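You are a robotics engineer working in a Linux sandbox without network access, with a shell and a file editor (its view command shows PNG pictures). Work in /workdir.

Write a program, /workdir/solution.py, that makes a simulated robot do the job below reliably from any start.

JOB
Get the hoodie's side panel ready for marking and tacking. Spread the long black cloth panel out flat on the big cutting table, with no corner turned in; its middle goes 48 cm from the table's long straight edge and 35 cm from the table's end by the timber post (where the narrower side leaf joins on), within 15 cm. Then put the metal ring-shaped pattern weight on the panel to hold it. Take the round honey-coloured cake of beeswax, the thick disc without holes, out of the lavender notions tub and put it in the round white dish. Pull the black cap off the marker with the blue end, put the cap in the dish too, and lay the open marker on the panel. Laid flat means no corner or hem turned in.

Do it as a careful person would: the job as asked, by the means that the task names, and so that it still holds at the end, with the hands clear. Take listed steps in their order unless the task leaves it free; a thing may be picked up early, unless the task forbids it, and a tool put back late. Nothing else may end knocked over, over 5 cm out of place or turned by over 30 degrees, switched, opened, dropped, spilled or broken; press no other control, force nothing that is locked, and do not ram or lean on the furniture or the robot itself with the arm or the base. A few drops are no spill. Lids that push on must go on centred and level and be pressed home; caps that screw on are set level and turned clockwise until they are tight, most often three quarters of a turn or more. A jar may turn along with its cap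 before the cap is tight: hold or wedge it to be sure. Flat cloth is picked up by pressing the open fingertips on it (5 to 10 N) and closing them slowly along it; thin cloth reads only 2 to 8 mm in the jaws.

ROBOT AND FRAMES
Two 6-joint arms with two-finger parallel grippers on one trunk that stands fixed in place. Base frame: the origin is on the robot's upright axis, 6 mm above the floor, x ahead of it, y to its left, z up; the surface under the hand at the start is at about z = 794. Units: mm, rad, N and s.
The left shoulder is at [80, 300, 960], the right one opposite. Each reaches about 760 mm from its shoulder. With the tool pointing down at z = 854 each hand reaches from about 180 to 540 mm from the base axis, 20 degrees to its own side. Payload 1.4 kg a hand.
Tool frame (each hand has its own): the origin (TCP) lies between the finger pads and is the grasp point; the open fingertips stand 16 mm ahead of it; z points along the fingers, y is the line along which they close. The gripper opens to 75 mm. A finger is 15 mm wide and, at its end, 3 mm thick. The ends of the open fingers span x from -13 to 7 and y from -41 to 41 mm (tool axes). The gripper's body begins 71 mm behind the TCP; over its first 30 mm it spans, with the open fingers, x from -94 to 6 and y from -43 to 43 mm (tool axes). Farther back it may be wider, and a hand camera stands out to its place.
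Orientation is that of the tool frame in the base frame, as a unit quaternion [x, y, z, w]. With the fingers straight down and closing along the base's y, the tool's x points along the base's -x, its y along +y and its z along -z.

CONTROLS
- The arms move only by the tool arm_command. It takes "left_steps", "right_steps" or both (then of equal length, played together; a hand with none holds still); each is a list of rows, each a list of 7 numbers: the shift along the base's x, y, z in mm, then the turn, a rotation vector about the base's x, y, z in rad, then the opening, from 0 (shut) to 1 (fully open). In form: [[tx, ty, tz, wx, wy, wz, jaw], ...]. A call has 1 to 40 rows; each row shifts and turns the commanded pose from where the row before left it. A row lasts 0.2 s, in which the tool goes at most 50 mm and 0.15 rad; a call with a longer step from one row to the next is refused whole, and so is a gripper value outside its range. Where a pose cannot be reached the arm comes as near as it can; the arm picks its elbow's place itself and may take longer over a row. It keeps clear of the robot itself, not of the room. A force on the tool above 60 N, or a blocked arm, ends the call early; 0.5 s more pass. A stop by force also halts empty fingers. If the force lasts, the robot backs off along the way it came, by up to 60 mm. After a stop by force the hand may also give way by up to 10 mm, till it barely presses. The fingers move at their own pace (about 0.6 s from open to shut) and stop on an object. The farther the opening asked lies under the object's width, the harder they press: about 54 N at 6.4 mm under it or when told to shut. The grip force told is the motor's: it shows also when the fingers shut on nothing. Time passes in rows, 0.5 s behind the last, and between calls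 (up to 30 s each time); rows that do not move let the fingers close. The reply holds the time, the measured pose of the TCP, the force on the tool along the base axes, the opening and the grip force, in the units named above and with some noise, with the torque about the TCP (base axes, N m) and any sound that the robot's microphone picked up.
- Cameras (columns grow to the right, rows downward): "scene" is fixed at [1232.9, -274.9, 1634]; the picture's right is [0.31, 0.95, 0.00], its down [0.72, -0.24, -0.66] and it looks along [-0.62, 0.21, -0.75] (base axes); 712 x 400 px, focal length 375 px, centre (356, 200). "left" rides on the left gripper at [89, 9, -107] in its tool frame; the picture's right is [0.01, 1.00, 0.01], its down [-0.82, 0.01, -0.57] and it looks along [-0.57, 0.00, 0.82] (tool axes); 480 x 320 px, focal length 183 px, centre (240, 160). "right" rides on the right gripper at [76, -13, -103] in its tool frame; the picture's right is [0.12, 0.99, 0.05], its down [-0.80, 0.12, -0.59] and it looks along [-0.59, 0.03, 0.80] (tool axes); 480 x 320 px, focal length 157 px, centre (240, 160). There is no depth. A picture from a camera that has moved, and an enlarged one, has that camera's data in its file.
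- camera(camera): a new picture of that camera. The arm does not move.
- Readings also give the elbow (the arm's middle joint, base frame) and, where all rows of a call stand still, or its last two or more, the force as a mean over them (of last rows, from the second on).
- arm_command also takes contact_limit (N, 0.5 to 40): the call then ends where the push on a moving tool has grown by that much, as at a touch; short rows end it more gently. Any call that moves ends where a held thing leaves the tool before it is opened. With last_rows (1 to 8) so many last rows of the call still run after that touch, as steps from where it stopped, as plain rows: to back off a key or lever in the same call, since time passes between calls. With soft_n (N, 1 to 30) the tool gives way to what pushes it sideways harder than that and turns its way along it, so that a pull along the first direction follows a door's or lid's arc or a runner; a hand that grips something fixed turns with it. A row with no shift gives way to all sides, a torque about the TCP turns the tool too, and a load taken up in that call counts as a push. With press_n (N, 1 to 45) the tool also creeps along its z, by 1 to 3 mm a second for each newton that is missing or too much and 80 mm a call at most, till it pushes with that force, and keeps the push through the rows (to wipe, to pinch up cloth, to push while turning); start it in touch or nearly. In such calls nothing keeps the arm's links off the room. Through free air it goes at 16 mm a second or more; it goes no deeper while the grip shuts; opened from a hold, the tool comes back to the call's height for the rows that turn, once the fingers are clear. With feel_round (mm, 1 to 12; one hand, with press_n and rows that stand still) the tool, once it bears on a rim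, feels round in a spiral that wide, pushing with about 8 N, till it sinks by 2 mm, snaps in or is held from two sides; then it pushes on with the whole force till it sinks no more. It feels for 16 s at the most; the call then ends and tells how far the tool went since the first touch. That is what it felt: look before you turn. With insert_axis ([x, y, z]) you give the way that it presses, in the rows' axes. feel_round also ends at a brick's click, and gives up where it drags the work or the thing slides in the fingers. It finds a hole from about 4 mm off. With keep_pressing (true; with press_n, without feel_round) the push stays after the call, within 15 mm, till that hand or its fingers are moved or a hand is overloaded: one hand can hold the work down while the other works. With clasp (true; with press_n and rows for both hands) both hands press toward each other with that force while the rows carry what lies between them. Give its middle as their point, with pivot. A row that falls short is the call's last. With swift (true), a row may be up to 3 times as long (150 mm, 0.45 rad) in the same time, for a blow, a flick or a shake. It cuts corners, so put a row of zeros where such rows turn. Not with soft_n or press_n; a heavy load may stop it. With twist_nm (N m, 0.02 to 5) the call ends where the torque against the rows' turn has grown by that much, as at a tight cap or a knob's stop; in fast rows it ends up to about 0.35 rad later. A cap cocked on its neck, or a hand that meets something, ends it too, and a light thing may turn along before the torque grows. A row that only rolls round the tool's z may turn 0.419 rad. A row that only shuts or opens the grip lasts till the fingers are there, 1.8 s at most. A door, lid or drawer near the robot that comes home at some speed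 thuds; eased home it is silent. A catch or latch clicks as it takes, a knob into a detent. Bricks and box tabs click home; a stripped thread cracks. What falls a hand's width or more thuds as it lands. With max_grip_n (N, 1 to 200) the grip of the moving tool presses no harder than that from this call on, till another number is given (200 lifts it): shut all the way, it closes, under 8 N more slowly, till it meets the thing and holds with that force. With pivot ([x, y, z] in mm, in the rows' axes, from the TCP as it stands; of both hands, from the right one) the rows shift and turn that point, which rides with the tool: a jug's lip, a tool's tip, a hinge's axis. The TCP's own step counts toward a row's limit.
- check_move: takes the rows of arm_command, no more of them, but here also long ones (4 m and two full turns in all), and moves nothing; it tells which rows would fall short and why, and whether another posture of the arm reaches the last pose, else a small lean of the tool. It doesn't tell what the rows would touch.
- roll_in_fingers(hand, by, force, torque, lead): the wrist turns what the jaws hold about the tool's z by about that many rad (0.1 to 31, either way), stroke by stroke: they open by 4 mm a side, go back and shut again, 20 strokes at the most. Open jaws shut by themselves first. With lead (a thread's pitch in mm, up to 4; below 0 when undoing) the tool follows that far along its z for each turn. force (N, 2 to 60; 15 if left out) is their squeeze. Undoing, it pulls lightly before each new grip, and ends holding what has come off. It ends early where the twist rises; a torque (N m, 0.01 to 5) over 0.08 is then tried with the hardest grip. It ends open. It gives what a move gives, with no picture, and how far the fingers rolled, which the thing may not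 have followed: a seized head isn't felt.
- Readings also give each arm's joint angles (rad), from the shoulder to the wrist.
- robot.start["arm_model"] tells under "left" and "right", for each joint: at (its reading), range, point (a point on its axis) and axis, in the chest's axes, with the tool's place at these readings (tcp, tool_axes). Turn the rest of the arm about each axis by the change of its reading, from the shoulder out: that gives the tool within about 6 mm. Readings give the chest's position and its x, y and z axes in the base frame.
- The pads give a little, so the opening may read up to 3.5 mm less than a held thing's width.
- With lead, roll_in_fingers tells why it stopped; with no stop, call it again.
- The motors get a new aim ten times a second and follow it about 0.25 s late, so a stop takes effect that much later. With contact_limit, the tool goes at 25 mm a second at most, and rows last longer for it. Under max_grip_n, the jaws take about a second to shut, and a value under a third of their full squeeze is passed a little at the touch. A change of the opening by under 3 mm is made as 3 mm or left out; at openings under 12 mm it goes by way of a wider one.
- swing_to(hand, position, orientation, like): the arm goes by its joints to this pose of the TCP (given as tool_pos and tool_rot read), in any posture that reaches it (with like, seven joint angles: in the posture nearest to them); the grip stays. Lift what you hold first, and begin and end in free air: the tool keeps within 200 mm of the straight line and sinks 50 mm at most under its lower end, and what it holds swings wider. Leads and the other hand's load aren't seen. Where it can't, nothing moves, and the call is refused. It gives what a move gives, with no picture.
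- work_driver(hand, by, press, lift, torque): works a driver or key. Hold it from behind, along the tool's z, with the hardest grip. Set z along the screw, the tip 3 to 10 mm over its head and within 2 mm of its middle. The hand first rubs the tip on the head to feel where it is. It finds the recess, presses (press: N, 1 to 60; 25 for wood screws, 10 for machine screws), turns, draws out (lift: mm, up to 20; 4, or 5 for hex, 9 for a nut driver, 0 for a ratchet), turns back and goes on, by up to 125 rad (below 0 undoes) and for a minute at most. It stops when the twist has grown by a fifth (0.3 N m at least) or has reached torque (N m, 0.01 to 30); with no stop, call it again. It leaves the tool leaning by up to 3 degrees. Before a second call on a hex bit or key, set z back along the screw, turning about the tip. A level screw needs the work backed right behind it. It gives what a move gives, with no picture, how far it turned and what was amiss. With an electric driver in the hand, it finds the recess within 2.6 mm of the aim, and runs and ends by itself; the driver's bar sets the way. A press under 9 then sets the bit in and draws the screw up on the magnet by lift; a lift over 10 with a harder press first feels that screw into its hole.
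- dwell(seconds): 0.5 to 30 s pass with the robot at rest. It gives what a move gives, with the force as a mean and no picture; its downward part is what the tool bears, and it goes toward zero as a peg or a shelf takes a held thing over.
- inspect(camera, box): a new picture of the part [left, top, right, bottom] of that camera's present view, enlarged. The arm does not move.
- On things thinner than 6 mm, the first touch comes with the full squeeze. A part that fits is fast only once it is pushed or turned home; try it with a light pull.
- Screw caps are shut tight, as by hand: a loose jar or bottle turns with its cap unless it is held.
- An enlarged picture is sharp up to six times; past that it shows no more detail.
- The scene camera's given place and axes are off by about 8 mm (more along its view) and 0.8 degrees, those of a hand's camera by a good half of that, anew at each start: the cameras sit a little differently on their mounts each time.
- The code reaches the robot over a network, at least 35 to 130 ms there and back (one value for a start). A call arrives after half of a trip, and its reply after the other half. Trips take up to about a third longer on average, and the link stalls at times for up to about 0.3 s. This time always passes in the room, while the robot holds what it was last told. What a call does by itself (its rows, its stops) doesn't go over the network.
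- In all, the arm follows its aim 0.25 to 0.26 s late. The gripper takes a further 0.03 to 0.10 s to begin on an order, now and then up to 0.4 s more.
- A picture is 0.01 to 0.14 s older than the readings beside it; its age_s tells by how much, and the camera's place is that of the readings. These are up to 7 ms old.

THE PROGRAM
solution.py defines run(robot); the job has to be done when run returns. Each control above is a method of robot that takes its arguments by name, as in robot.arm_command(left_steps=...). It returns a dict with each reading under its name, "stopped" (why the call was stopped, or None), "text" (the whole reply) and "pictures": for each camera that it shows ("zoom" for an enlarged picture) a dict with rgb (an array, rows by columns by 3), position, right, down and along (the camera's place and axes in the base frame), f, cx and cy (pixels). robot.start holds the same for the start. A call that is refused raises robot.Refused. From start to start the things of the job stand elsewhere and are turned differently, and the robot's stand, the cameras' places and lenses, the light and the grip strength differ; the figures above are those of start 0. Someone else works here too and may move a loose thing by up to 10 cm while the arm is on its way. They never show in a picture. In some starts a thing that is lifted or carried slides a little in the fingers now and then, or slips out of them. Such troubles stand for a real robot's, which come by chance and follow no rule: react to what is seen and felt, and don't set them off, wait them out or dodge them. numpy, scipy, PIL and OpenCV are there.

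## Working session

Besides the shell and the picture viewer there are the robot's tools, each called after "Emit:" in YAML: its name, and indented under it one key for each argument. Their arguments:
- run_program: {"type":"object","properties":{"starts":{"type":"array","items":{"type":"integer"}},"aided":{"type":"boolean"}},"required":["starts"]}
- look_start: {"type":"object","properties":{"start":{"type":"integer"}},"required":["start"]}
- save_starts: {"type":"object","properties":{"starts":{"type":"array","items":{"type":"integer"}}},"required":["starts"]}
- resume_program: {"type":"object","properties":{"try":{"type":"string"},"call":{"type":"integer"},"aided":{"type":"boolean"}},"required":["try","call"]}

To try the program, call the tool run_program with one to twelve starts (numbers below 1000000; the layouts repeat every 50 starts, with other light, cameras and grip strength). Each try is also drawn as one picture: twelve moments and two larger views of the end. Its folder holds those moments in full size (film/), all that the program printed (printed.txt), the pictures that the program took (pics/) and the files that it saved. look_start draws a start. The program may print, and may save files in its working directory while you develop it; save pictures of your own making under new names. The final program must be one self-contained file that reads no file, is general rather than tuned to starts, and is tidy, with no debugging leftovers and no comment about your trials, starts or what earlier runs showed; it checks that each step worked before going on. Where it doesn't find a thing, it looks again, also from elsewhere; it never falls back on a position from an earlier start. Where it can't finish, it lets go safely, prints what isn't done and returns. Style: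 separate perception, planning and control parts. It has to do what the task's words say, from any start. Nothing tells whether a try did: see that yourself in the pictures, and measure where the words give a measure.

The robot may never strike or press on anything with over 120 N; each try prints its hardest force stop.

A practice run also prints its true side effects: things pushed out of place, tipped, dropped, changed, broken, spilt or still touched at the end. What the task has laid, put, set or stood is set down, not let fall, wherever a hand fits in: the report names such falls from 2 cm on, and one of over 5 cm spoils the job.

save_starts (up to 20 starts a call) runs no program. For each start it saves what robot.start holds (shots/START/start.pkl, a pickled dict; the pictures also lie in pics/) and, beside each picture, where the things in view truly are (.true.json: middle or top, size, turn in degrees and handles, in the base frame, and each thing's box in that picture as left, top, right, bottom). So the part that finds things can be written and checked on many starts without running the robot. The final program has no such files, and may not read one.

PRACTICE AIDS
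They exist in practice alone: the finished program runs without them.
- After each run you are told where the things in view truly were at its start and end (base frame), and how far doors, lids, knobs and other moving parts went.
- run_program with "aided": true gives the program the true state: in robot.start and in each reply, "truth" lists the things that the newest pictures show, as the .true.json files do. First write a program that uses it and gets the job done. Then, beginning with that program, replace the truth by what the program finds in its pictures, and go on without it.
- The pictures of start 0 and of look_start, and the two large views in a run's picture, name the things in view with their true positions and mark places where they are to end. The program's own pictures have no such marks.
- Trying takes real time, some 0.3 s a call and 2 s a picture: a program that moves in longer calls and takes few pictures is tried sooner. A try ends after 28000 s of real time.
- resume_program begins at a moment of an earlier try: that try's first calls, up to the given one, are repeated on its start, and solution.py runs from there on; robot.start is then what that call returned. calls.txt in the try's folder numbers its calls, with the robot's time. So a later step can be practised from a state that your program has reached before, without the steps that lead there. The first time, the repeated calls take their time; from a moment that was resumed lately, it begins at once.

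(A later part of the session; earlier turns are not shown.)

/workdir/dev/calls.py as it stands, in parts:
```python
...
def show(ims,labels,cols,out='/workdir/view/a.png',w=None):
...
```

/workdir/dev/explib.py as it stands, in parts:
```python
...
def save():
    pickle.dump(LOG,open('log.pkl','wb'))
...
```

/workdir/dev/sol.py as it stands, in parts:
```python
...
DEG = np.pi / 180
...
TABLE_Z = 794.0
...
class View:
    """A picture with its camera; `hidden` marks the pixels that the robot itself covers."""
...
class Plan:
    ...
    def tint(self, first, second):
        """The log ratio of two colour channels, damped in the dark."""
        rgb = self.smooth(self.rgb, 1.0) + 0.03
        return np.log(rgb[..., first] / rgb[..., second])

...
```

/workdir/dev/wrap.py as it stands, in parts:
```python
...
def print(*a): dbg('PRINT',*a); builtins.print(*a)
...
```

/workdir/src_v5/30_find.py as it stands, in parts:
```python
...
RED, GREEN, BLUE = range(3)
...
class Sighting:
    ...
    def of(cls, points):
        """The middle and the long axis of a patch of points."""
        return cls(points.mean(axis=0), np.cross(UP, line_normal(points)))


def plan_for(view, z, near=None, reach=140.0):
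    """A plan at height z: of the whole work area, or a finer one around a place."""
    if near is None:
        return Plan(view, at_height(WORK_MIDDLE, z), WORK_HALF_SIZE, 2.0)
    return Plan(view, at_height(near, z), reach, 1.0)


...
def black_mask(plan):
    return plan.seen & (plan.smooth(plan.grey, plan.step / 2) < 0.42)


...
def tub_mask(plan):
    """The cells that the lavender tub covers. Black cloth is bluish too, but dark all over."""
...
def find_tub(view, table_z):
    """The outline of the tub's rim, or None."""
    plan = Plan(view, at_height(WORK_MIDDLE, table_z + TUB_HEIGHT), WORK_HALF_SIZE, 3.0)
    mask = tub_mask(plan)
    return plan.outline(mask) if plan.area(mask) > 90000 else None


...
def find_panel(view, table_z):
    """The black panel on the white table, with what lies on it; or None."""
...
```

Emit:
run_program:
  starts: [202,150,159,212,213,214,215,216,217,218,219,220]

```text
start 202: the program ran to its end; ended at 286 s after 209 calls; force stops 0; side effects: none; picture: runs/038_start202/film.png
truly, at the start (base frame, mm): black side panel middle [415.0, -396.0, 798.0], its own corners [[251.0, -325.0, 798.0], [242.0, -437.0, 798.0], [578.0, -460.0, 798.0], [587.0, -349.0, 798.0]], 100% lying open; left end of the cutting table top [672.0, -167.0, 797.0], turned -93.0 degrees; pattern weight middle [410.0, -245.0, 801.0], turned -11.0 degrees; cake of beeswax middle [431.0, 79.0, 809.0], turned 77.0 degrees; sorting dish top [374.0, -61.0, 804.0], turned -93.0 degrees; fabric marker middle [259.0, -258.0, 805.0], turned -92.0 degrees; spool of thread middle [391.0, 301.0, 826.0], turned -93.0 degrees; thread cone middle [440.0, 268.0, 846.0], turned -93.0 degrees; spool of thread middle [376.0, 263.0,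 826.0], turned -93.0 degrees; spool of thread middle [450.0, 315.0, 826.0], turned -93.0 degrees; spool of thread middle [327.0, 258.0, 826.0], turned -93.0 degrees; thread cone middle [346.0, 204.0, 846.0], turned -93.0 degrees; card of bias binding middle [411.0, 197.0, 806.0], turned -85.0 degrees; reel of ribbon middle [506.0, 292.0, 808.0], turned -93.0 degrees; notions tub middle [450.0, 186.0, 823.0], turned -93.0 degrees; card of bias binding middle [502.0, 211.0, 806.0], turned -9.0 degrees
truly, at the end (base frame, mm): black side panel middle [623.0, -211.0, 798.0], its own corners [[455.0, -270.0, 798.0], [524.0, -359.0, 798.0], [785.0, -145.0, 798.0], [714.0, -59.0, 798.0]], 100% lying open; left end of the cutting table top [672.0, -167.0, 797.0], turned -93.0 degrees; pattern weight middle [641.0, -185.0, 804.0], turned -10.0 degrees; cake of beeswax middle [381.0, -63.0, 812.0], turned 97.0 degrees; sorting dish top [373.0, -67.0, 804.0], turned -90.0 degrees; fabric marker middle [547.0, -251.0, 807.0], turned -32.0 degrees; spool of thread middle [395.0, 304.0, 826.0], turned -93.0 degrees; spool of thread middle [330.0, 261.0, 826.0], turned -93.0 degrees; spool of thread middle [380.0, 266.0, 826.0], turned -93.0 degrees; spool of thread middle [453.0, 318.0, 826.0], turned -93.0 degrees; thread cone middle [443.0, 272.0, 846.0], turned -93.0 degrees; thread cone middle [350.0, 207.0, 846.0], turned -93.0 degrees; spare button middle [291.0, 188.0, 802.0], turned -93.0 degrees; reel of ribbon middle [509.0, 296.0, 808.0], turned -93.0 degrees; card of bias binding middle [415.0, 200.0, 806.0], turned -85.0 degrees; thimble middle [325.0, 160.0, 811.0], turned -93.0 degrees

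start 150: the program ran to its end; ended at 322 s after 232 calls; force stops 0; side effects: none; picture: runs/038_start150/film.png
truly, at the start (base frame, mm): black side panel middle [541.0, -436.0, 795.0], its own corners [[367.0, -392.0, 795.0], [376.0, -504.0, 795.0], [712.0, -474.0, 795.0], [703.0, -363.0, 795.0]], 100% lying open; left end of the cutting table top [759.0, -170.0, 794.0], turned -84.0 degrees; pattern weight middle [344.0, -121.0, 798.0], turned -149.0 degrees; cake of beeswax middle [470.0, 40.0, 806.0], turned -42.0 degrees; sorting dish top [471.0, -114.0, 801.0], turned -71.0 degrees; fabric marker middle [377.0, -321.0, 801.0], turned -69.0 degrees; spool of thread middle [346.0, 206.0, 823.0], turned -87.0 degrees; spool of thread middle [405.0, 257.0, 823.0], turned -87.0 degrees; spool of thread middle [394.0, 217.0, 823.0], turned -87.0 degrees; thread cone middle [371.0, 155.0, 843.0], turned -87.0 degrees; thread cone middle [457.0, 230.0, 843.0], turned -87.0 degrees; spool of thread middle [462.0, 277.0, 823.0], turned -87.0 degrees; spare button middle [315.0, 129.0, 799.0], turned -87.0 degrees; thimble middle [352.0, 105.0, 808.0], turned -87.0 degrees; card of bias binding middle [437.0, 156.0, 803.0], turned -79.0 degrees; spare button middle [322.0, 97.0, 799.0], turned -57.0 degrees
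truly, at the end (base frame, mm): black side panel middle [683.0, -204.0, 795.0], its own corners [[511.0, -253.0, 795.0], [574.0, -345.0, 795.0], [850.0, -150.0, 795.0], [786.0, -59.0, 795.0]], 100% lying open; left end of the cutting table top [759.0, -170.0, 794.0], turned -84.0 degrees; pattern weight middle [683.0, -195.0, 800.0], turned -171.0 degrees; cake of beeswax middle [484.0, -119.0, 809.0], turned -48.0 degrees; sorting dish top [473.0, -124.0, 801.0], turned -72.0 degrees; fabric marker middle [584.0, -258.0, 804.0], turned -24.0 degrees; spool of thread middle [408.0, 261.0, 823.0], turned -86.0 degrees; spool of thread middle [349.0, 209.0, 823.0], turned -86.0 degrees; spool of thread middle [465.0, 281.0, 823.0], turned -86.0 degrees; spool of thread middle [398.0, 221.0, 823.0], turned -86.0 degrees; thread cone middle [460.0, 234.0, 843.0], turned -86.0 degrees; thread cone middle [375.0, 158.0, 843.0], turned -86.0 degrees; reel of ribbon middle [523.0, 265.0, 805.0], turned -86.0 degrees; spare button middle [320.0, 132.0, 799.0], turned -86.0 degrees; card of bias binding middle [441.0, 160.0, 803.0], turned -78.0 degrees; thimble middle [356.0, 109.0, 808.0], turned -86.0 degrees
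truly, parts that move: top left chest drawer slides from 0 (shut) to 323 (open) mm: 0 at the start, 0 to 0 on the way, 0 at the end

start 159: the program ran to its end; ended at 282 s after 206 calls; force stops 0; side effects: none; picture: runs/038_start159/film.png
truly, at the start (base frame, mm): black side panel middle [494.0, -447.0, 798.0], its own corners [[325.0, -386.0, 798.0], [323.0, -498.0, 798.0], [660.0, -500.0, 798.0], [662.0, -389.0, 798.0]], 100% lying open; left end of the cutting table top [736.0, -202.0, 797.0], turned -89.0 degrees; pattern weight middle [450.0, -298.0, 801.0], turned 34.0 degrees; cake of beeswax middle [488.0, 34.0, 809.0], turned -158.0 degrees; sorting dish top [451.0, -124.0, 804.0], turned -102.0 degrees; fabric marker middle [328.0, -311.0, 804.0], turned -83.0 degrees; spool of thread middle [410.0, 246.0, 826.0], turned -83.0 degrees; spool of thread middle [354.0, 192.0, 826.0], turned -83.0 degrees; spool of thread middle [402.0, 206.0, 826.0], turned -83.0 degrees; marker cap middle [273.0, -317.0, 804.0], turned -83.0 degrees; thread cone middle [463.0, 222.0, 846.0], turned -83.0 degrees; thread cone middle [382.0, 142.0, 846.0], turned -83.0 degrees; spool of thread middle [466.0, 270.0, 826.0], turned -83.0 degrees; sorting dish middle [451.0, -124.0, 815.0], turned -102.0 degrees; spare button middle [328.0, 113.0, 802.0], turned -83.0 degrees; card of bias binding middle [448.0, 147.0, 806.0], turned -75.0 degrees
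truly, at the end (base frame, mm): black side panel middle [645.0, -225.0, 798.0], its own corners [[483.0, -294.0, 798.0], [556.0, -379.0, 798.0], [802.0, -149.0, 798.0], [725.0, -67.0, 798.0]], 100% lying open; left end of the cutting table top [736.0, -202.0, 797.0], turned -89.0 degrees; pattern weight middle [653.0, -199.0, 803.0], turned 41.0 degrees; cake of beeswax middle [460.0, -131.0, 812.0], turned -167.0 degrees; sorting dish top [457.0, -119.0, 804.0], turned -101.0 degrees; fabric marker middle [580.0, -283.0, 807.0], turned -20.0 degrees; spool of thread middle [410.0, 248.0, 826.0], turned -83.0 degrees; spool of thread middle [466.0, 271.0, 826.0], turned -83.0 degrees; spool of thread middle [354.0, 194.0, 826.0], turned -83.0 degrees; spool of thread middle [402.0, 207.0, 826.0], turned -83.0 degrees; thread cone middle [463.0, 224.0, 846.0], turned -83.0 degrees; thread cone middle [383.0, 144.0, 846.0], turned -83.0 degrees; reel of ribbon middle [525.0, 259.0, 808.0], turned -83.0 degrees; spare button middle [329.0, 115.0, 802.0], turned -83.0 degrees; card of bias binding middle [448.0, 149.0, 806.0], turned -75.0 degrees; thimble middle [366.0, 94.0, 811.0], turned -83.0 degrees
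truly, parts that move: top left chest drawer slides from 0 (shut) to 323 (open) mm: 0 at the start, 0 to 0 on the way, 0 at the end

start 212: the program ran to its end; ended at 296 s after 217 calls; force stops 0; side effects: none; picture: runs/038_start212/film.png
truly, at the start (base frame, mm): black side panel middle [486.0, -465.0, 796.0], its own corners [[321.0, -396.0, 796.0], [313.0, -507.0, 796.0], [650.0, -527.0, 796.0], [658.0, -415.0, 796.0]], 100% lying open; left end of the cutting table top [740.0, -232.0, 795.0], turned -92.0 degrees; pattern weight middle [453.0, -258.0, 799.0], turned -57.0 degrees; cake of beeswax middle [466.0, 32.0, 807.0], turned 51.0 degrees; sorting dish top [455.0, -119.0, 802.0], turned -73.0 degrees; fabric marker middle [341.0, -322.0, 803.0], turned -96.0 degrees; spool of thread middle [384.0, 222.0, 824.0], turned -100.0 degrees; marker cap middle [287.0, -315.0, 802.0], turned -96.0 degrees; thread cone middle [396.0, 166.0, 844.0], turned -100.0 degrees; spool of thread middle [434.0, 221.0, 824.0], turned -100.0 degrees; spool of thread middle [453.0, 258.0, 824.0], turned -100.0 degrees; spare button middle [336.0, 155.0, 800.0], turned -100.0 degrees; thread cone middle [497.0, 219.0, 844.0], turned -100.0 degrees; thimble middle [366.0, 123.0, 809.0], turned -100.0 degrees; spare button middle [335.0, 121.0, 800.0], turned -70.0 degrees; spool of thread middle [513.0, 264.0, 824.0], turned -100.0 degrees
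truly, at the end (base frame, mm): black side panel middle [631.0, -248.0, 796.0], its own corners [[456.0, -284.0, 796.0], [512.0, -381.0, 796.0], [800.0, -207.0, 796.0], [744.0, -110.0, 796.0]], 100% lying open; left end of the cutting table top [740.0, -232.0, 795.0], turned -92.0 degrees; pattern weight middle [650.0, -243.0, 802.0], turned -56.0 degrees; cake of beeswax middle [474.0, -130.0, 810.0], turned 64.0 degrees; sorting dish top [467.0, -120.0, 802.0], turned -73.0 degrees; fabric marker middle [573.0, -294.0, 805.0], turned -27.0 degrees; spool of thread middle [389.0, 227.0, 824.0], turned -100.0 degrees; spool of thread middle [439.0, 226.0, 824.0], turned -100.0 degrees; thread cone middle [402.0, 171.0, 844.0], turned -100.0 degrees; spool of thread middle [518.0, 269.0, 824.0], turned -100.0 degrees; thread cone middle [502.0, 224.0, 844.0], turned -100.0 degrees; card of bias binding middle [466.0, 157.0, 804.0], turned -92.0 degrees; reel of ribbon middle [571.0, 240.0, 806.0], turned -100.0 degrees

start 213: the program ran to its end; ended at 305 s after 212 calls; force stops 0; side effects: none; picture: runs/038_start213/film.png
truly, at the start (base frame, mm): black side panel middle [447.0, -431.0, 795.0], its own corners [[280.0, -366.0, 795.0], [275.0, -478.0, 795.0], [612.0, -489.0, 795.0], [617.0, -378.0, 795.0]], 100% lying open; left end of the cutting table top [695.0, -193.0, 793.0], turned -91.0 degrees; pattern weight middle [280.0, -150.0, 797.0], turned 78.0 degrees; cake of beeswax middle [430.0, 62.0, 805.0], turned -72.0 degrees; sorting dish top [400.0, -96.0, 800.0], turned -102.0 degrees; fabric marker middle [301.0, -297.0, 801.0], turned -90.0 degrees; spool of thread middle [324.0, 240.0, 822.0], turned -93.0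 degrees; thread cone middle [343.0, 186.0, 842.0], turned -93.0 degrees; spool of thread middle [388.0, 284.0, 822.0], turned -93.0 degrees; spool of thread middle [373.0, 246.0, 822.0], turned -93.0 degrees; thread cone middle [437.0, 252.0, 842.0], turned -93.0 degrees; spool of thread middle [447.0, 298.0, 822.0], turned -93.0 degrees; spare button middle [285.0, 167.0, 799.0], turned -93.0 degrees; sorting dish middle [400.0, -96.0, 812.0], turned -102.0 degrees; thimble middle [319.0, 139.0, 808.0], turned -93.0 degrees; card of bias binding middle [409.0, 180.0, 803.0], turned -85.0 degrees
truly, at the end (base frame, mm): black side panel middle [637.0, -224.0, 795.0], its own corners [[465.0, -242.0, 795.0], [510.0, -345.0, 795.0], [807.0, -196.0, 795.0], [758.0, -95.0, 795.0]], 100% lying open; left end of the cutting table top [695.0, -193.0, 793.0], turned -91.0 degrees; pattern weight middle [641.0, -219.0, 800.0], turned 122.0 degrees; cake of beeswax middle [412.0, -99.0, 808.0], turned -47.0 degrees; sorting dish top [405.0, -91.0, 800.0], turned -101.0 degrees; fabric marker middle [545.0, -263.0, 804.0], turned -39.0 degrees; spool of thread middle [388.0, 284.0, 822.0], turned -93.0 degrees; spool of thread middle [324.0, 240.0, 822.0], turned -93.0 degrees; spool of thread middle [373.0, 246.0, 822.0], turned -93.0 degrees; spool of thread middle [447.0, 298.0, 822.0], turned -93.0 degrees; thread cone middle [437.0, 252.0, 842.0], turned -93.0 degrees; thread cone middle [344.0, 186.0, 842.0], turned -93.0 degrees; reel of ribbon middle [503.0, 276.0, 804.0], turned -93.0 degrees; card of bias binding middle [409.0, 180.0, 803.0], turned -85.0 degrees; thimble middle [319.0, 139.0, 808.0], turned -93.0 degrees; notions tub middle [448.0, 169.0, 819.0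], turned -93.0 degrees

start 214: the program ran to its end; ended at 295 s after 214 calls; force stops 0; side effects: none; picture: runs/038_start214/film.png
truly, at the start (base frame, mm): black side panel middle [467.0, -440.0, 801.0], its own corners [[303.0, -368.0, 801.0], [293.0, -479.0, 801.0], [629.0, -506.0, 801.0], [639.0, -395.0, 801.0]], 100% lying open; left end of the cutting table top [726.0, -213.0, 799.0], turned -93.0 degrees; pattern weight middle [343.0, -210.0, 803.0], turned -77.0 degrees; cake of beeswax middle [451.0, 72.0, 811.0], turned -12.0 degrees; sorting dish top [430.0, -101.0, 806.0], turned -113.0 degrees; fabric marker middle [329.0, -303.0, 807.0], turned -82.0 degrees; spool of thread middle [377.0, 266.0, 828.0], turned -103.0 degrees; spool of thread middle [427.0, 263.0, 828.0], turned -103.0 degrees; spool of thread middle [448.0, 298.0, 828.0], turned -103.0 degrees; thread cone middle [387.0, 209.0, 848.0], turned -103.0 degrees; thread cone middle [490.0, 258.0, 848.0], turned -103.0 degrees; spool of thread middle [508.0, 302.0, 828.0], turned -103.0 degrees; card of bias binding middle [451.0, 192.0, 809.0], turned -95.0 degrees; marker cap middle [275.0, -309.0, 807.0], turned -82.0 degrees; spare button middle [327.0, 200.0, 805.0], turned -103.0 degrees; thimble middle [355.0, 167.0, 814.0], turned -103.0 degrees
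truly, at the end (base frame, mm): black side panel middle [634.0, -219.0, 801.0], its own corners [[456.0, -236.0, 801.0], [502.0, -338.0, 801.0], [807.0, -196.0, 801.0], [760.0, -94.0, 801.0]], 100% lying open; left end of the cutting table top [726.0, -213.0, 799.0], turned -93.0 degrees; pattern weight middle [667.0, -189.0, 806.0], turned -89.0 degrees; cake of beeswax middle [443.0, -98.0, 814.0], turned 8.0 degrees; sorting dish top [434.0, -106.0, 806.0], turned -112.0 degrees; fabric marker middle [580.0, -230.0, 809.0], turned -32.0 degrees; spool of thread middle [378.0, 266.0, 828.0], turned -103.0 degrees; spool of thread middle [448.0, 298.0, 828.0], turned -103.0 degrees; spool of thread middle [427.0, 263.0, 828.0], turned -103.0 degrees; thread cone middle [387.0, 209.0, 848.0], turned -103.0 degrees; spare button middle [327.0, 200.0, 805.0], turned -103.0 degrees; spool of thread middle [509.0, 302.0, 828.0], turned -103.0 degrees; thread cone middle [491.0, 258.0, 848.0], turned -103.0 degrees; card of bias binding middle [451.0, 192.0, 809.0], turned -95.0 degrees; reel of ribbon middle [560.0, 270.0, 810.0], turned -103.0 degrees; ribbed plastic tag middle [383.0, 120.0, 805.0], turned -128.0 degrees
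truly, parts that move: top left chest drawer slides from 0 (shut) to 323 (open) mm: 0 at the start, 0 to 0 on the way, 0 at the end

start 215: the program ran to its end; ended at 313 s after 224 calls; force stops 0; side effects: none; picture: runs/038_start215/film.png
truly, at the start (base frame, mm): black side panel middle [504.0, -451.0, 797.0], its own corners [[333.0, -397.0, 797.0], [336.0, -509.0, 797.0], [673.0, -498.0, 797.0], [670.0, -386.0, 797.0]], 100% lying open; left end of the cutting table top [736.0, -196.0, 796.0], turned -87.0 degrees; pattern weight middle [386.0, -249.0, 800.0], turned 72.0 degrees; cake of beeswax middle [488.0, 48.0, 808.0], turned -81.0 degrees; sorting dish top [428.0, -116.0, 803.0], turned -88.0 degrees; fabric marker middle [341.0, -322.0, 803.0], turned -95.0 degrees; spool of thread middle [376.0, 244.0, 825.0], turned -74.0 degrees; thread cone middle [432.0, 229.0, 845.0], turned -74.0 degrees; spool of thread middle [375.0, 203.0, 825.0], turned -74.0 degrees; spool of thread middle [330.0, 181.0, 825.0], turned -74.0 degrees; spool of thread middle [427.0, 277.0, 825.0], turned -74.0 degrees; thread cone middle [366.0, 137.0, 845.0], turned -74.0 degrees; sorting dish middle [428.0, -116.0, 814.0], turned -88.0 degrees; reel of ribbon middle [487.0, 274.0, 807.0], turned -74.0 degrees; marker cap middle [287.0, -316.0, 803.0], turned -95.0 degrees; card of bias binding middle [430.0, 153.0, 805.0], turned -66.0 degrees
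truly, at the end (base frame, mm): black side panel middle [664.0, -204.0, 797.0], its own corners [[491.0, -250.0, 797.0], [553.0, -343.0, 797.0], [830.0, -150.0, 797.0], [765.0, -59.0, 797.0]], 100% lying open; left end of the cutting table top [736.0, -196.0, 796.0], turned -87.0 degrees; pattern weight middle [662.0, -180.0, 802.0], turned 20.0 degrees; cake of beeswax middle [443.0, -129.0, 814.0], turned -110.0 degrees; sorting dish top [433.0, -111.0, 803.0], turned -91.0 degrees; fabric marker middle [567.0, -253.0, 806.0], turned -29.0 degrees; spool of thread middle [376.0, 244.0, 825.0], turned -74.0 degrees; spool of thread middle [427.0, 277.0, 825.0], turned -74.0 degrees; thread cone middle [432.0, 230.0, 845.0], turned -74.0 degrees; spool of thread middle [374.0, 203.0, 825.0], turned -74.0 degrees; spool of thread middle [330.0, 182.0, 825.0], turned -74.0 degrees; reel of ribbon middle [487.0, 274.0, 807.0], turned -74.0 degrees; thread cone middle [366.0, 137.0, 845.0], turned -74.0 degrees; reel of ribbon middle [552.0, 257.0, 810.0], turned -74.0 degrees; card of bias binding middle [430.0, 153.0, 805.0], turned -66.0 degrees; card of bias binding middle [511.0, 197.0, 805.0], turned 10.0 degrees

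start 216: the program ran to its end; ended at 310 s after 228 calls; force stops 0; side effects: none; picture: runs/038_start216/film.png
truly, at the start (base frame, mm): black side panel middle [522.0, -473.0, 808.0], its own corners [[353.0, -412.0, 808.0], [351.0, -524.0, 808.0], [688.0, -527.0, 808.0], [691.0, -415.0, 808.0]], 100% lying open; left end of the cutting table top [765.0, -228.0, 806.0], turned -89.0 degrees; pattern weight middle [351.0, -144.0, 810.0], turned 85.0 degrees; cake of beeswax middle [517.0, -1.0, 818.0], turned 93.0 degrees; sorting dish top [463.0, -141.0, 813.0], turned -86.0 degrees; fabric marker middle [360.0, -357.0, 814.0], turned -84.0 degrees; spool of thread middle [428.0, 207.0, 835.0], turned -80.0 degrees; spool of thread middle [482.0, 234.0, 835.0], turned -80.0 degrees; marker cap middle [306.0, -362.0, 814.0], turned -84.0 degrees; spool of thread middle [422.0, 167.0, 835.0], turned -80.0 degrees; thread cone middle [482.0, 186.0, 855.0], turned -80.0 degrees; spool of thread middle [375.0, 150.0, 835.0], turned -80.0 degrees; reel of ribbon middle [542.0, 224.0, 817.0], turned -80.0 degrees; sorting dish middle [463.0, -141.0, 824.0], turned -86.0 degrees; thread cone middle [406.0, 102.0, 855.0], turned -80.0 degrees; card of bias binding middle [471.0, 110.0, 816.0], turned -72.0 degrees
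truly, at the end (base frame, mm): black side panel middle [681.0, -236.0, 808.0], its own corners [[502.0, -224.0, 808.0], [531.0, -332.0, 808.0], [856.0, -240.0, 808.0], [826.0, -133.0, 808.0]], 100% lying open; left end of the cutting table top [765.0, -228.0, 806.0], turned -89.0 degrees; pattern weight middle [670.0, -245.0, 813.0], turned 62.0 degrees; cake of beeswax middle [472.0, -144.0, 821.0], turned 87.0 degrees; sorting dish top [465.0, -154.0, 813.0], turned -82.0 degrees; fabric marker middle [578.0, -266.0, 816.0], turned -36.0 degrees; spool of thread middle [428.0, 207.0, 835.0], turned -80.0 degrees; spool of thread middle [482.0, 234.0, 835.0], turned -80.0 degrees; spool of thread middle [375.0, 150.0, 835.0], turned -80.0 degrees; spool of thread middle [422.0, 167.0, 835.0], turned -80.0 degrees; thread cone middle [483.0, 186.0, 855.0], turned -80.0 degrees; reel of ribbon middle [542.0, 224.0, 817.0], turned -80.0 degrees; thread cone middle [406.0, 102.0, 855.0], turned -80.0 degrees
truly, parts that move: top left chest drawer slides from 0 (shut) to 323 (open) mm: 0 at the start, 0 to 0 on the way, 0 at the end

start 217: the program ran to its end; ended at 280 s after 206 calls; force stops 0; side effects: none; picture: runs/038_start217/film.png
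truly, at the start (base frame, mm): black side panel middle [494.0, -554.0, 809.0], its own corners [[327.0, -489.0, 809.0], [322.0, -601.0, 809.0], [659.0, -612.0, 809.0], [664.0, -500.0, 809.0]], 100% lying open; left end of the cutting table top [742.0, -315.0, 807.0], turned -90.0 degrees; pattern weight middle [472.0, -423.0, 811.0], turned -17.0 degrees; cake of beeswax middle [502.0, -71.0, 819.0], turned 122.0 degrees; sorting dish top [443.0, -232.0, 814.0], turned -109.0 degrees; fabric marker middle [333.0, -430.0, 815.0], turned -110.0 degrees; sorting dish middle [443.0, -232.0, 825.0], turned -109.0 degrees; spool of thread middle [471.0, 164.0, 836.0], turned -81.0 degrees; spool of thread middle [416.0, 138.0, 836.0], turned -81.0 degrees; marker cap middle [282.0, -410.0, 815.0], turned -110.0 degrees; thread cone middle [470.0, 116.0, 856.0], turned -81.0 degrees; reel of ribbon middle [530.0, 153.0, 818.0], turned -81.0 degrees; spool of thread middle [409.0, 97.0, 836.0], turned -81.0 degrees; spool of thread middle [362.0, 82.0, 836.0], turned -81.0 degrees; chalk pencil middle [482.0, -103.0, 817.0], turned 101.0 degrees; big purple bead middle [460.0, -88.0, 820.0], turned -81.0 degrees
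truly, at the end (base frame, mm): black side panel middle [677.0, -307.0, 809.0], its own corners [[540.0, -423.0, 809.0], [636.0, -480.0, 809.0], [808.0, -192.0, 809.0], [713.0, -133.0, 809.0]], 100% lying open; left end of the cutting table top [742.0, -315.0, 807.0], turned -90.0 degrees; pattern weight middle [676.0, -291.0, 814.0], turned 11.0 degrees; cake of beeswax middle [484.0, -229.0, 822.0], turned 101.0 degrees; sorting dish top [472.0, -228.0, 814.0], turned -108.0 degrees; fabric marker middle [621.0, -387.0, 817.0], turned -1.0 degrees; spool of thread middle [421.0, 141.0, 836.0], turned -80.0 degrees; spool of thread middle [475.0, 167.0, 836.0], turned -80.0 degrees; spool of thread middle [367.0, 84.0, 836.0], turned -80.0 degrees; spool of thread middle [414.0, 100.0, 836.0], turned -80.0 degrees; thread cone middle [475.0, 119.0, 856.0], turned -80.0 degrees

start 218: the program ran to its end; ended at 108 s after 92 calls; force stops 0; side effects: pattern weight lies mostly off the cloth; marker blue lies mostly off the cloth; picture: runs/038_start218/film.png
truly, at the start (base frame, mm): black side panel middle [505.0, -454.0, 809.0], its own corners [[343.0, -377.0, 808.0], [330.0, -488.0, 808.0], [665.0, -524.0, 808.0], [678.0, -412.0, 808.0]], 100% lying open; left end of the cutting table top [770.0, -234.0, 807.0], turned -95.0 degrees; pattern weight middle [518.0, -249.0, 811.0], turned 87.0 degrees; cake of beeswax middle [507.0, 50.0, 819.0], turned -87.0 degrees; sorting dish top [491.0, -108.0, 814.0], turned -79.0 degrees; fabric marker middle [371.0, -319.0, 815.0], turned -103.0 degrees; spool of thread middle [431.0, 243.0, 836.0], turned -102.0 degrees; marker cap middle [318.0, -305.0, 815.0], turned -103.0 degrees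; spool of thread middle [481.0, 241.0, 836.0], turned -102.0 degrees; spool of thread middle [502.0, 276.0, 836.0], turned -102.0 degrees; thread cone middle [442.0, 186.0, 856.0], turned -102.0 degrees; spare button middle [382.0, 177.0, 813.0], turned -102.0 degrees; thread cone middle [544.0, 236.0, 856.0], turned -102.0 degrees; thimble middle [410.0, 144.0, 821.0], turned -102.0 degrees; spare button middle [380.0, 143.0, 812.0], turned -72.0 degrees; spool of thread middle [562.0, 281.0, 836.0], turned -102.0 degrees
truly, at the end (base frame, mm): black side panel middle [505.0, -454.0, 809.0], its own corners [[343.0, -377.0, 808.0], [330.0, -488.0, 808.0], [665.0, -524.0, 808.0], [678.0, -412.0, 808.0]], 100% lying open; left end of the cutting table top [770.0, -234.0, 807.0], turned -95.0 degrees; pattern weight middle [518.0, -249.0, 811.0], turned 87.0 degrees; cake of beeswax middle [507.0, 50.0, 819.0], turned -87.0 degrees; sorting dish top [491.0, -108.0, 814.0], turned -79.0 degrees; fabric marker middle [371.0, -319.0, 815.0], turned -103.0 degrees; spool of thread middle [431.0, 243.0, 836.0], turned -102.0 degrees; spool of thread middle [502.0, 276.0, 836.0], turned -102.0 degrees; spool of thread middle [481.0, 241.0, 836.0], turned -102.0 degrees; thread cone middle [442.0, 186.0, 856.0], turned -102.0 degrees; spare button middle [382.0, 177.0, 813.0], turned -102.0 degrees; marker cap middle [318.0, -305.0, 815.0], turned -103.0 degrees; spare button middle [380.0, 143.0, 812.0], turned -72.0 degrees; spool of thread middle [562.0, 281.0, 836.0], turned -102.0 degrees; thread cone middle [544.0, 236.0, 856.0], turned -102.0 degrees; card of bias binding middle [506.0, 170.0, 816.0], turned -94.0 degrees
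measuring out the panel's place: the right hand does not see the panel
measuring out the panel's place: the right hand does not see the panel
measuring out the panel's place: the right hand does not see the panel
measuring out the panel's place: the right hand does not see the panel
measuring out the panel's place: the right hand does not see the panel
Not done: spreading the panel, weighting the panel, putting the beeswax in the dish, pulling the cap off, putting the cap in the dish, laying the marker on the panel

start 219: the program ran to its end; ended at 299 s after 217 calls; force stops 0; side effects: none; picture: runs/038_start219/film.png
truly, at the start (base frame, mm): black side panel middle [407.0, -540.0, 794.0], its own corners [[248.0, -459.0, 794.0], [231.0, -569.0, 794.0], [565.0, -615.0, 794.0], [582.0, -504.0, 794.0]], 100% lying open; left end of the cutting table top [678.0, -328.0, 793.0], turned -96.0 degrees; pattern weight middle [254.0, -257.0, 796.0], turned 121.0 degrees; cake of beeswax middle [438.0, -50.0, 804.0], turned -131.0 degrees; sorting dish top [389.0, -205.0, 799.0], turned -102.0 degrees; fabric marker middle [258.0, -394.0, 800.0], turned -110.0 degrees; marker cap middle [207.0, -375.0, 800.0], turned -110.0 degrees; spool of thread middle [407.0, 174.0, 821.0], turned -95.0 degrees; spool of thread middle [341.0, 133.0, 821.0], turned -95.0 degrees; sorting dish middle [389.0, -205.0, 811.0], turned -102.0 degrees; spool of thread middle [390.0, 136.0, 821.0], turned -95.0 degrees; spool of thread middle [466.0, 185.0, 821.0], turned -95.0 degrees; thread cone middle [454.0, 139.0, 841.0], turned -95.0 degrees; thread cone middle [358.0, 78.0, 841.0], turned -95.0 degrees; spare button middle [299.0, 62.0, 798.0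], turned -95.0 degrees; reel of ribbon middle [521.0, 160.0, 803.0], turned -95.0 degrees
truly, at the end (base frame, mm): black side panel middle [625.0, -295.0, 794.0], its own corners [[447.0, -275.0, 794.0], [471.0, -384.0, 794.0], [799.0, -307.0, 794.0], [774.0, -198.0, 794.0]], 100% lying open; left end of the cutting table top [678.0, -328.0, 793.0], turned -96.0 degrees; pattern weight middle [581.0, -291.0, 799.0], turned 105.0 degrees; cake of beeswax middle [409.0, -202.0, 807.0], turned -108.0 degrees; sorting dish top [400.0, -211.0, 799.0], turned -103.0 degrees; fabric marker middle [662.0, -273.0, 803.0], turned -40.0 degrees; spool of thread middle [410.0, 177.0, 821.0], turned -94.0 degrees; spool of thread middle [345.0, 134.0, 821.0], turned -94.0 degrees; spool of thread middle [469.0, 189.0, 821.0], turned -94.0 degrees; spool of thread middle [394.0, 139.0, 821.0], turned -94.0 degrees; thread cone middle [458.0, 143.0, 841.0], turned -94.0 degrees; thread cone middle [363.0, 80.0, 841.0], turned -94.0 degrees
truly, parts that move: top left chest drawer slides from 0 (shut) to 323 (open) mm: 0 at the start, 0 to 0 on the way, 0 at the end

start 220: the program ran to its end; ended at 331 s after 234 calls; force stops 0; side effects: none; picture: runs/038_start220/film.png
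truly, at the start (base frame, mm): black side panel middle [457.0, -395.0, 808.0], its own corners [[298.0, -313.0, 808.0], [281.0, -424.0, 808.0], [615.0, -470.0, 808.0], [632.0, -360.0, 808.0]], 100% lying open; left end of the cutting table top [729.0, -184.0, 806.0], turned -96.0 degrees; pattern weight middle [440.0, -233.0, 810.0], turned 163.0 degrees; cake of beeswax middle [494.0, 88.0, 818.0], turned 49.0 degrees; sorting dish top [458.0, -53.0, 813.0], turned -106.0 degrees; fabric marker middle [308.0, -254.0, 814.0], turned -105.0 degrees; spool of thread middle [415.0, 279.0, 835.0], turned -101.0 degrees; thread cone middle [427.0, 223.0, 855.0], turned -101.0 degrees; spool of thread middle [465.0, 278.0, 835.0], turned -101.0 degrees; spool of thread middle [485.0, 314.0, 835.0], turned -101.0 degrees; spare button middle [366.0, 212.0, 812.0], turned -101.0 degrees; thimble middle [396.0, 180.0, 820.0], turned -101.0 degrees; thread cone middle [528.0, 275.0, 855.0], turned -101.0 degrees; spare button middle [365.0, 179.0, 811.0], turned -71.0 degrees; card of bias binding middle [491.0, 207.0, 815.0], turned -93.0 degrees; spool of thread middle [545.0, 319.0, 835.0], turned -101.0 degrees
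truly, at the end (base frame, mm): black side panel middle [661.0, -244.0, 808.0], its own corners [[492.0, -301.0, 808.0], [560.0, -390.0, 808.0], [825.0, -183.0, 808.0], [757.0, -95.0, 808.0]], 100% lying open; left end of the cutting table top [729.0, -184.0, 806.0], turned -96.0 degrees; pattern weight middle [667.0, -260.0, 813.0], turned -175.0 degrees; cake of beeswax middle [464.0, -59.0, 821.0], turned 87.0 degrees; sorting dish top [457.0, -66.0, 813.0], turned -109.0 degrees; fabric marker middle [606.0, -306.0, 816.0], turned -22.0 degrees; spool of thread middle [416.0, 278.0, 835.0], turned -101.0 degrees; spool of thread middle [485.0, 313.0, 835.0], turned -101.0 degrees; spool of thread middle [465.0, 277.0, 835.0], turned -101.0 degrees; thread cone middle [428.0, 222.0, 855.0], turned -101.0 degrees; spool of thread middle [545.0, 319.0, 835.0], turned -101.0 degrees; thread cone middle [529.0, 274.0, 855.0], turned -101.0 degrees; thimble middle [397.0, 178.0, 820.0], turned -101.0 degrees; card of bias binding middle [492.0, 207.0, 815.0], turned -93.0 degrees; ribbed plastic tag middle [426.0, 132.0, 812.0], turned -126.0 degrees; reel of ribbon middle [598.0, 288.0, 817.0], turned -101.0 degrees
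putting the beeswax in the dish: an arm fell short of its aim
laying the marker on the panel: an arm fell short of its aim
```

```bash
cd /workdir; ls runs/038_start218/pics | grep png | head -20 | tr '\n' ' '; python3 - <<'E'
import glob,numpy as np
from PIL import Image
d='runs/038_start218/pics/'
r=sorted(glob.glob(d+'*right.png'))[1:7]; s=sorted(glob.glob(d+'*scene.png'))
im=Image.new('RGB',(1440,1040))
for i,f in enumerate(r): im.paste(Image.open(f),(480*(i%3),320*(i//3)))
im.paste(Image.open(s[2]),(0,640)); im.paste(Image.open(s[6]),(720,640)); im.save('view/a.png'); print(r,s[:8])
E
grep -n "^def as_panel" -A62 src/30_find.py
```

```text
000_left.png 000_right.png 000_scene.png 006_scene.png 007_scene.png 008_scene.png 009_scene.png 011_left.png 015_right.png 018_right.png 019_scene.png 021_right.png 022_scene.png 024_right.png 025_scene.png 031_scene.png 032_scene.png 033_scene.png 034_scene.png 037_right.png ['runs/038_start218/pics/015_right.png', 'runs/038_start218/pics/018_right.png', 'runs/038_start218/pics/021_right.png', 'runs/038_start218/pics/024_right.png', 'runs/038_start218/pics/037_right.png', 'runs/038_start218/pics/040_right.png'] ['runs/038_start218/pics/000_scene.png', 'runs/038_start218/pics/006_scene.png', 'runs/038_start218/pics/007_scene.png', 'runs/038_start218/pics/008_scene.png', 'runs/038_start218/pics/009_scene.png', 'runs/038_start218/pics/019_scene.png', 'runs/038_start218/pics/022_scene.png', 'runs/038_start218/pics/025_scene.png']
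170:def as_panel(plan, blob):
171-    """A dark blob as the panel, or None. A corner or a long hem may be out of view."""
172-    inside = ndimage.binary_erosion(plan.seen, iterations=2)
173-    around = plan.grey[plan.morph(blob, cv2.MORPH_DILATE, 14) & ~blob]
174-    hem_in_view = np.mean(inside[plan.morph(blob, cv2.MORPH_GRADIENT, 2)])
175-    frame = plan.fill(frame_of(plan.points[blob]))
176-    cloth = blob | frame & ~inside
177-    points = plan.points[cloth]
178-    yaw = wrap(yaw_of(line_normal(points)) + 70 * DEG, np.pi) + 20 * DEG
179-    length, width = np.sqrt(12) * np.std(points @ turn(yaw * UP)[:, :2], axis=0)
180-    if hem_in_view > 0.98:
181-        likely = np.mean(around > 0.45) > 0.6
182-    else:
183-        likely = (np.mean(around > 0.7) > 0.45 and cloth.sum() > 0.85 * frame.sum()
184-                  and length > 0.9 * PANEL_LENGTH and width > 0.7 * PANEL_WIDTH)
185-    if (likely and np.median(plan.grey[blob]) < 0.3
186-            and length < 1.3 * PANEL_LENGTH and width < 1.5 * PANEL_WIDTH):
187-        return Panel(points.mean(axis=0), yaw, length, plan.area(blob), plan.outline(blob))
188-    return None
189-
190-
191-def find_panel(view, table_z):
192-    """The black panel on the white table, with what lies on it; or None."""
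193-    plan, nominal = plan_for(view, table_z + 1), PANEL_LENGTH * PANEL_WIDTH
194-    black = plan.morph(black_mask(plan) & ~tub_mask(plan), cv2.MORPH_OPEN, 4)
195-    for closing in (13, 0):               # over a thing that lies across it, or apart from others
196-        for blob in plan.blobs(plan.morph(black, cv2.MORPH_CLOSE, closing), 0.55 * nominal):
197-            blob = plan.morph(ndimage.binary_fill_holes(blob), cv2.MORPH_OPEN, 10)
198-            panel = 0.55 < plan.area(blob) / nominal < 1.3 and as_panel(plan, blob)
199-            if panel:
200-                return panel
201-    return None
202-
203-
204-def match_panel(view, panel):
205-    """A known panel, moved to fit the part of it that a close view shows; or None."""
206-    best_score, best = 0.0, None
207-    for yaw in panel.yaw + np.arange(-12, 13, 2) * DEG:
208-        plan = Plan(view, panel.middle, (300, 200), 2.0, yaw)
209-        shape = np.zeros(plan.seen.shape, np.uint8)
210-        outline = plan.cells(panel.moved(panel.middle, yaw).outline)
211-        cv2.fillPoly(shape, [outline[:, ::-1].round().astype(np.int32)], 1)
212-        hem = plan.morph(shape, cv2.MORPH_GRADIENT, 24) * (2.0 * shape - 1)
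213-        hem = hem[50:-50, 50:-50].astype(np.float32)
214-        rays = view.origin - plan.points
215-        steepness = rays[..., 2] / np.linalg.norm(rays, axis=2)
216-        signed = plan.seen * (2.0 * black_mask(plan) - 1) * steepness ** 2
217-        scores = cv2.matchTemplate(signed.astype(np.float32), hem, cv2.TM_CCORR) / abs(hem).sum()
218-        scores = plan.smooth(scores, 5)
219-        if scores.max() > best_score:
220-            shift = np.array(np.unravel_index(scores.argmax(), scores.shape)) - 50
221-            best_score = scores.max()
222-            best = panel.moved(panel.middle + plan.step * shift @ plan.axes, yaw)
223-    return best if best_score > 0.08 else None
224-
225-
226-def find_other_cloth(view, panel):
227-    """Outlines of the other black pieces on the table."""
228-    plan = plan_for(view, panel.middle[2])
229-    black = plan.morph(black_mask(plan) & ~tub_mask(plan), cv2.MORPH_OPEN, 12)
230-    return [plan.outline(blob) for blob in plan.blobs(black, 1200)
231-            if plan.area(blob) < 0.4 * panel.area]
232-
```

View /workdir/view/a.png

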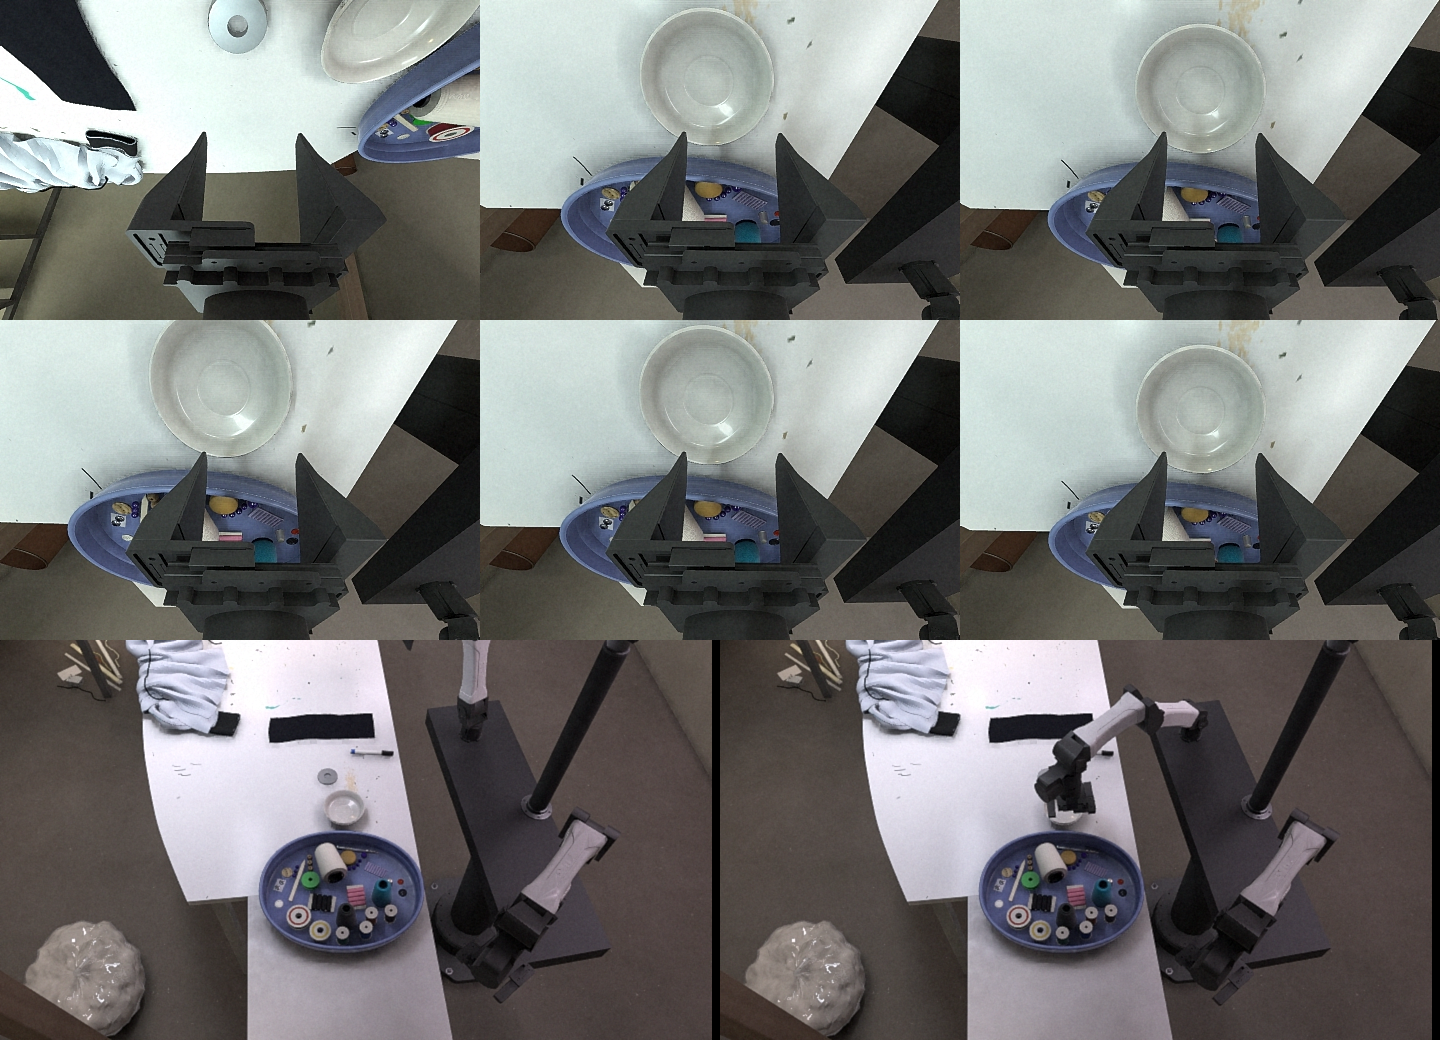

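```bash
cd /workdir; cat runs/038_start218/pics/007_scene.json; echo; grep -n "^def tub_mask" -A19 src/30_find.py; grep -n "tub_mask\|find_panel\|find_other_cloth" src/*.py | cut -c1-140; cat > dev/pic.py <<'E'
from calls import *
import json
from PIL import Image
def load(f):
    j=json.load(open(f[:-4]+'.json')); j['rgb']=np.array(Image.open(f).convert('RGB'))
    return View.of(j)
E
cd dev; python3 - <<'E'
from pic import *
v=load('/workdir/runs/038_start218/pics/008_scene.png')
p=find_panel(v,TABLE_Z); print(p.middle,p.yaw/DEG,p.length,p.area)
t=find_tub(v,TABLE_Z); print(t.min(0),t.max(0))
plan=plan_for(v,TABLE_Z+1)
g=lambda m:np.repeat((m*255.)[...,None],3,2)
show([np.clip(plan.rgb,0,1.2)**.7*210,g(tub_mask(plan)),g(black_mask(plan)&~tub_mask(plan)),g(plan.tint(BLUE,RED))],['','tub','black','tint'],2,w=560)
E
```

```text
{"position": [644.6, 796.0, 2109.6], "right": [-0.9842, 0.177, 0.0], "down": [0.1494, 0.8309, -0.536], "along": [-0.0949, -0.5275, -0.8442], "f": 549.5, "cx": 356.0, "cy": 200.0, "age_s": 0.047}
94:def tub_mask(plan):
95-    """The cells that the lavender tub covers. Black cloth is bluish too, but dark all over."""
96-    dark = plan.rgb[..., BLUE] < 0.27
97-    cloth = plan.morph(plan.morph(dark, cv2.MORPH_ERODE, 18), cv2.MORPH_DILATE, 24)
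98-    lavender = plan.seen & (plan.tint(BLUE, RED) > 0.12) & (plan.tint(BLUE, GREEN) > 0.1)
99-    lavender &= (plan.grey < 0.85) & ~(cloth & dark)
100-    lavender = plan.morph(plan.morph(lavender, cv2.MORPH_OPEN, 3), cv2.MORPH_CLOSE, 8)
101-    for blob in plan.blobs(lavender, 1500):
102-        if plan.area(blob & ~dark) > 1500:
103-            return plan.fill(plan.points[blob])
104-    return np.zeros_like(dark)
105-
106-
107-def find_tub(view, table_z):
108-    """The outline of the tub's rim, or None."""
109-    plan = Plan(view, at_height(WORK_MIDDLE, table_z + TUB_HEIGHT), WORK_HALF_SIZE, 3.0)
110-    mask = tub_mask(plan)
111-    return plan.outline(mask) if plan.area(mask) > 90000 else None
112-
113-
src/30_find.py:94:def tub_mask(plan):
src/30_find.py:110:    mask = tub_mask(plan)
src/30_find.py:118:    usable = plan.morph(plan.seen & ~tub_mask(plan), cv2.MORPH_ERODE, 8)
src/30_find.py:191:def find_panel(view, table_z):
src/30_find.py:194:    black = plan.morph(black_mask(plan) & ~tub_mask(plan), cv2.MORPH_OPEN, 4)
src/30_find.py:226:def find_other_cloth(view, panel):
src/30_find.py:229:    black = plan.morph(black_mask(plan) & ~tub_mask(plan), cv2.MORPH_OPEN, 12)
src/30_find.py:304:    field = plan.edge_field() * ~tub_mask(plan)
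src/30_find.py:320:    white = (plan.smooth((plan.rgb.min(axis=2) > 0.4) | ~plan.seen, 30) > 0.6) & ~tub_mask(plan)
src/30_find.py:366:    blue &= (plan.rgb[..., BLUE] > 0.3) & ~plan.morph(tub_mask(plan), cv2.MORPH_DILATE, 8)
src/60_job.py:162:        self.panel, view = self.first_seen(find_panel, near, "panel")
src/60_job.py:163:        self.other_cloth = find_other_cloth(view, self.panel)
[893.4 272.  795. ] 88.26757582582866 367.0273092499868 48940.0
[354. -38. 846.] [777. 319. 846.]
```

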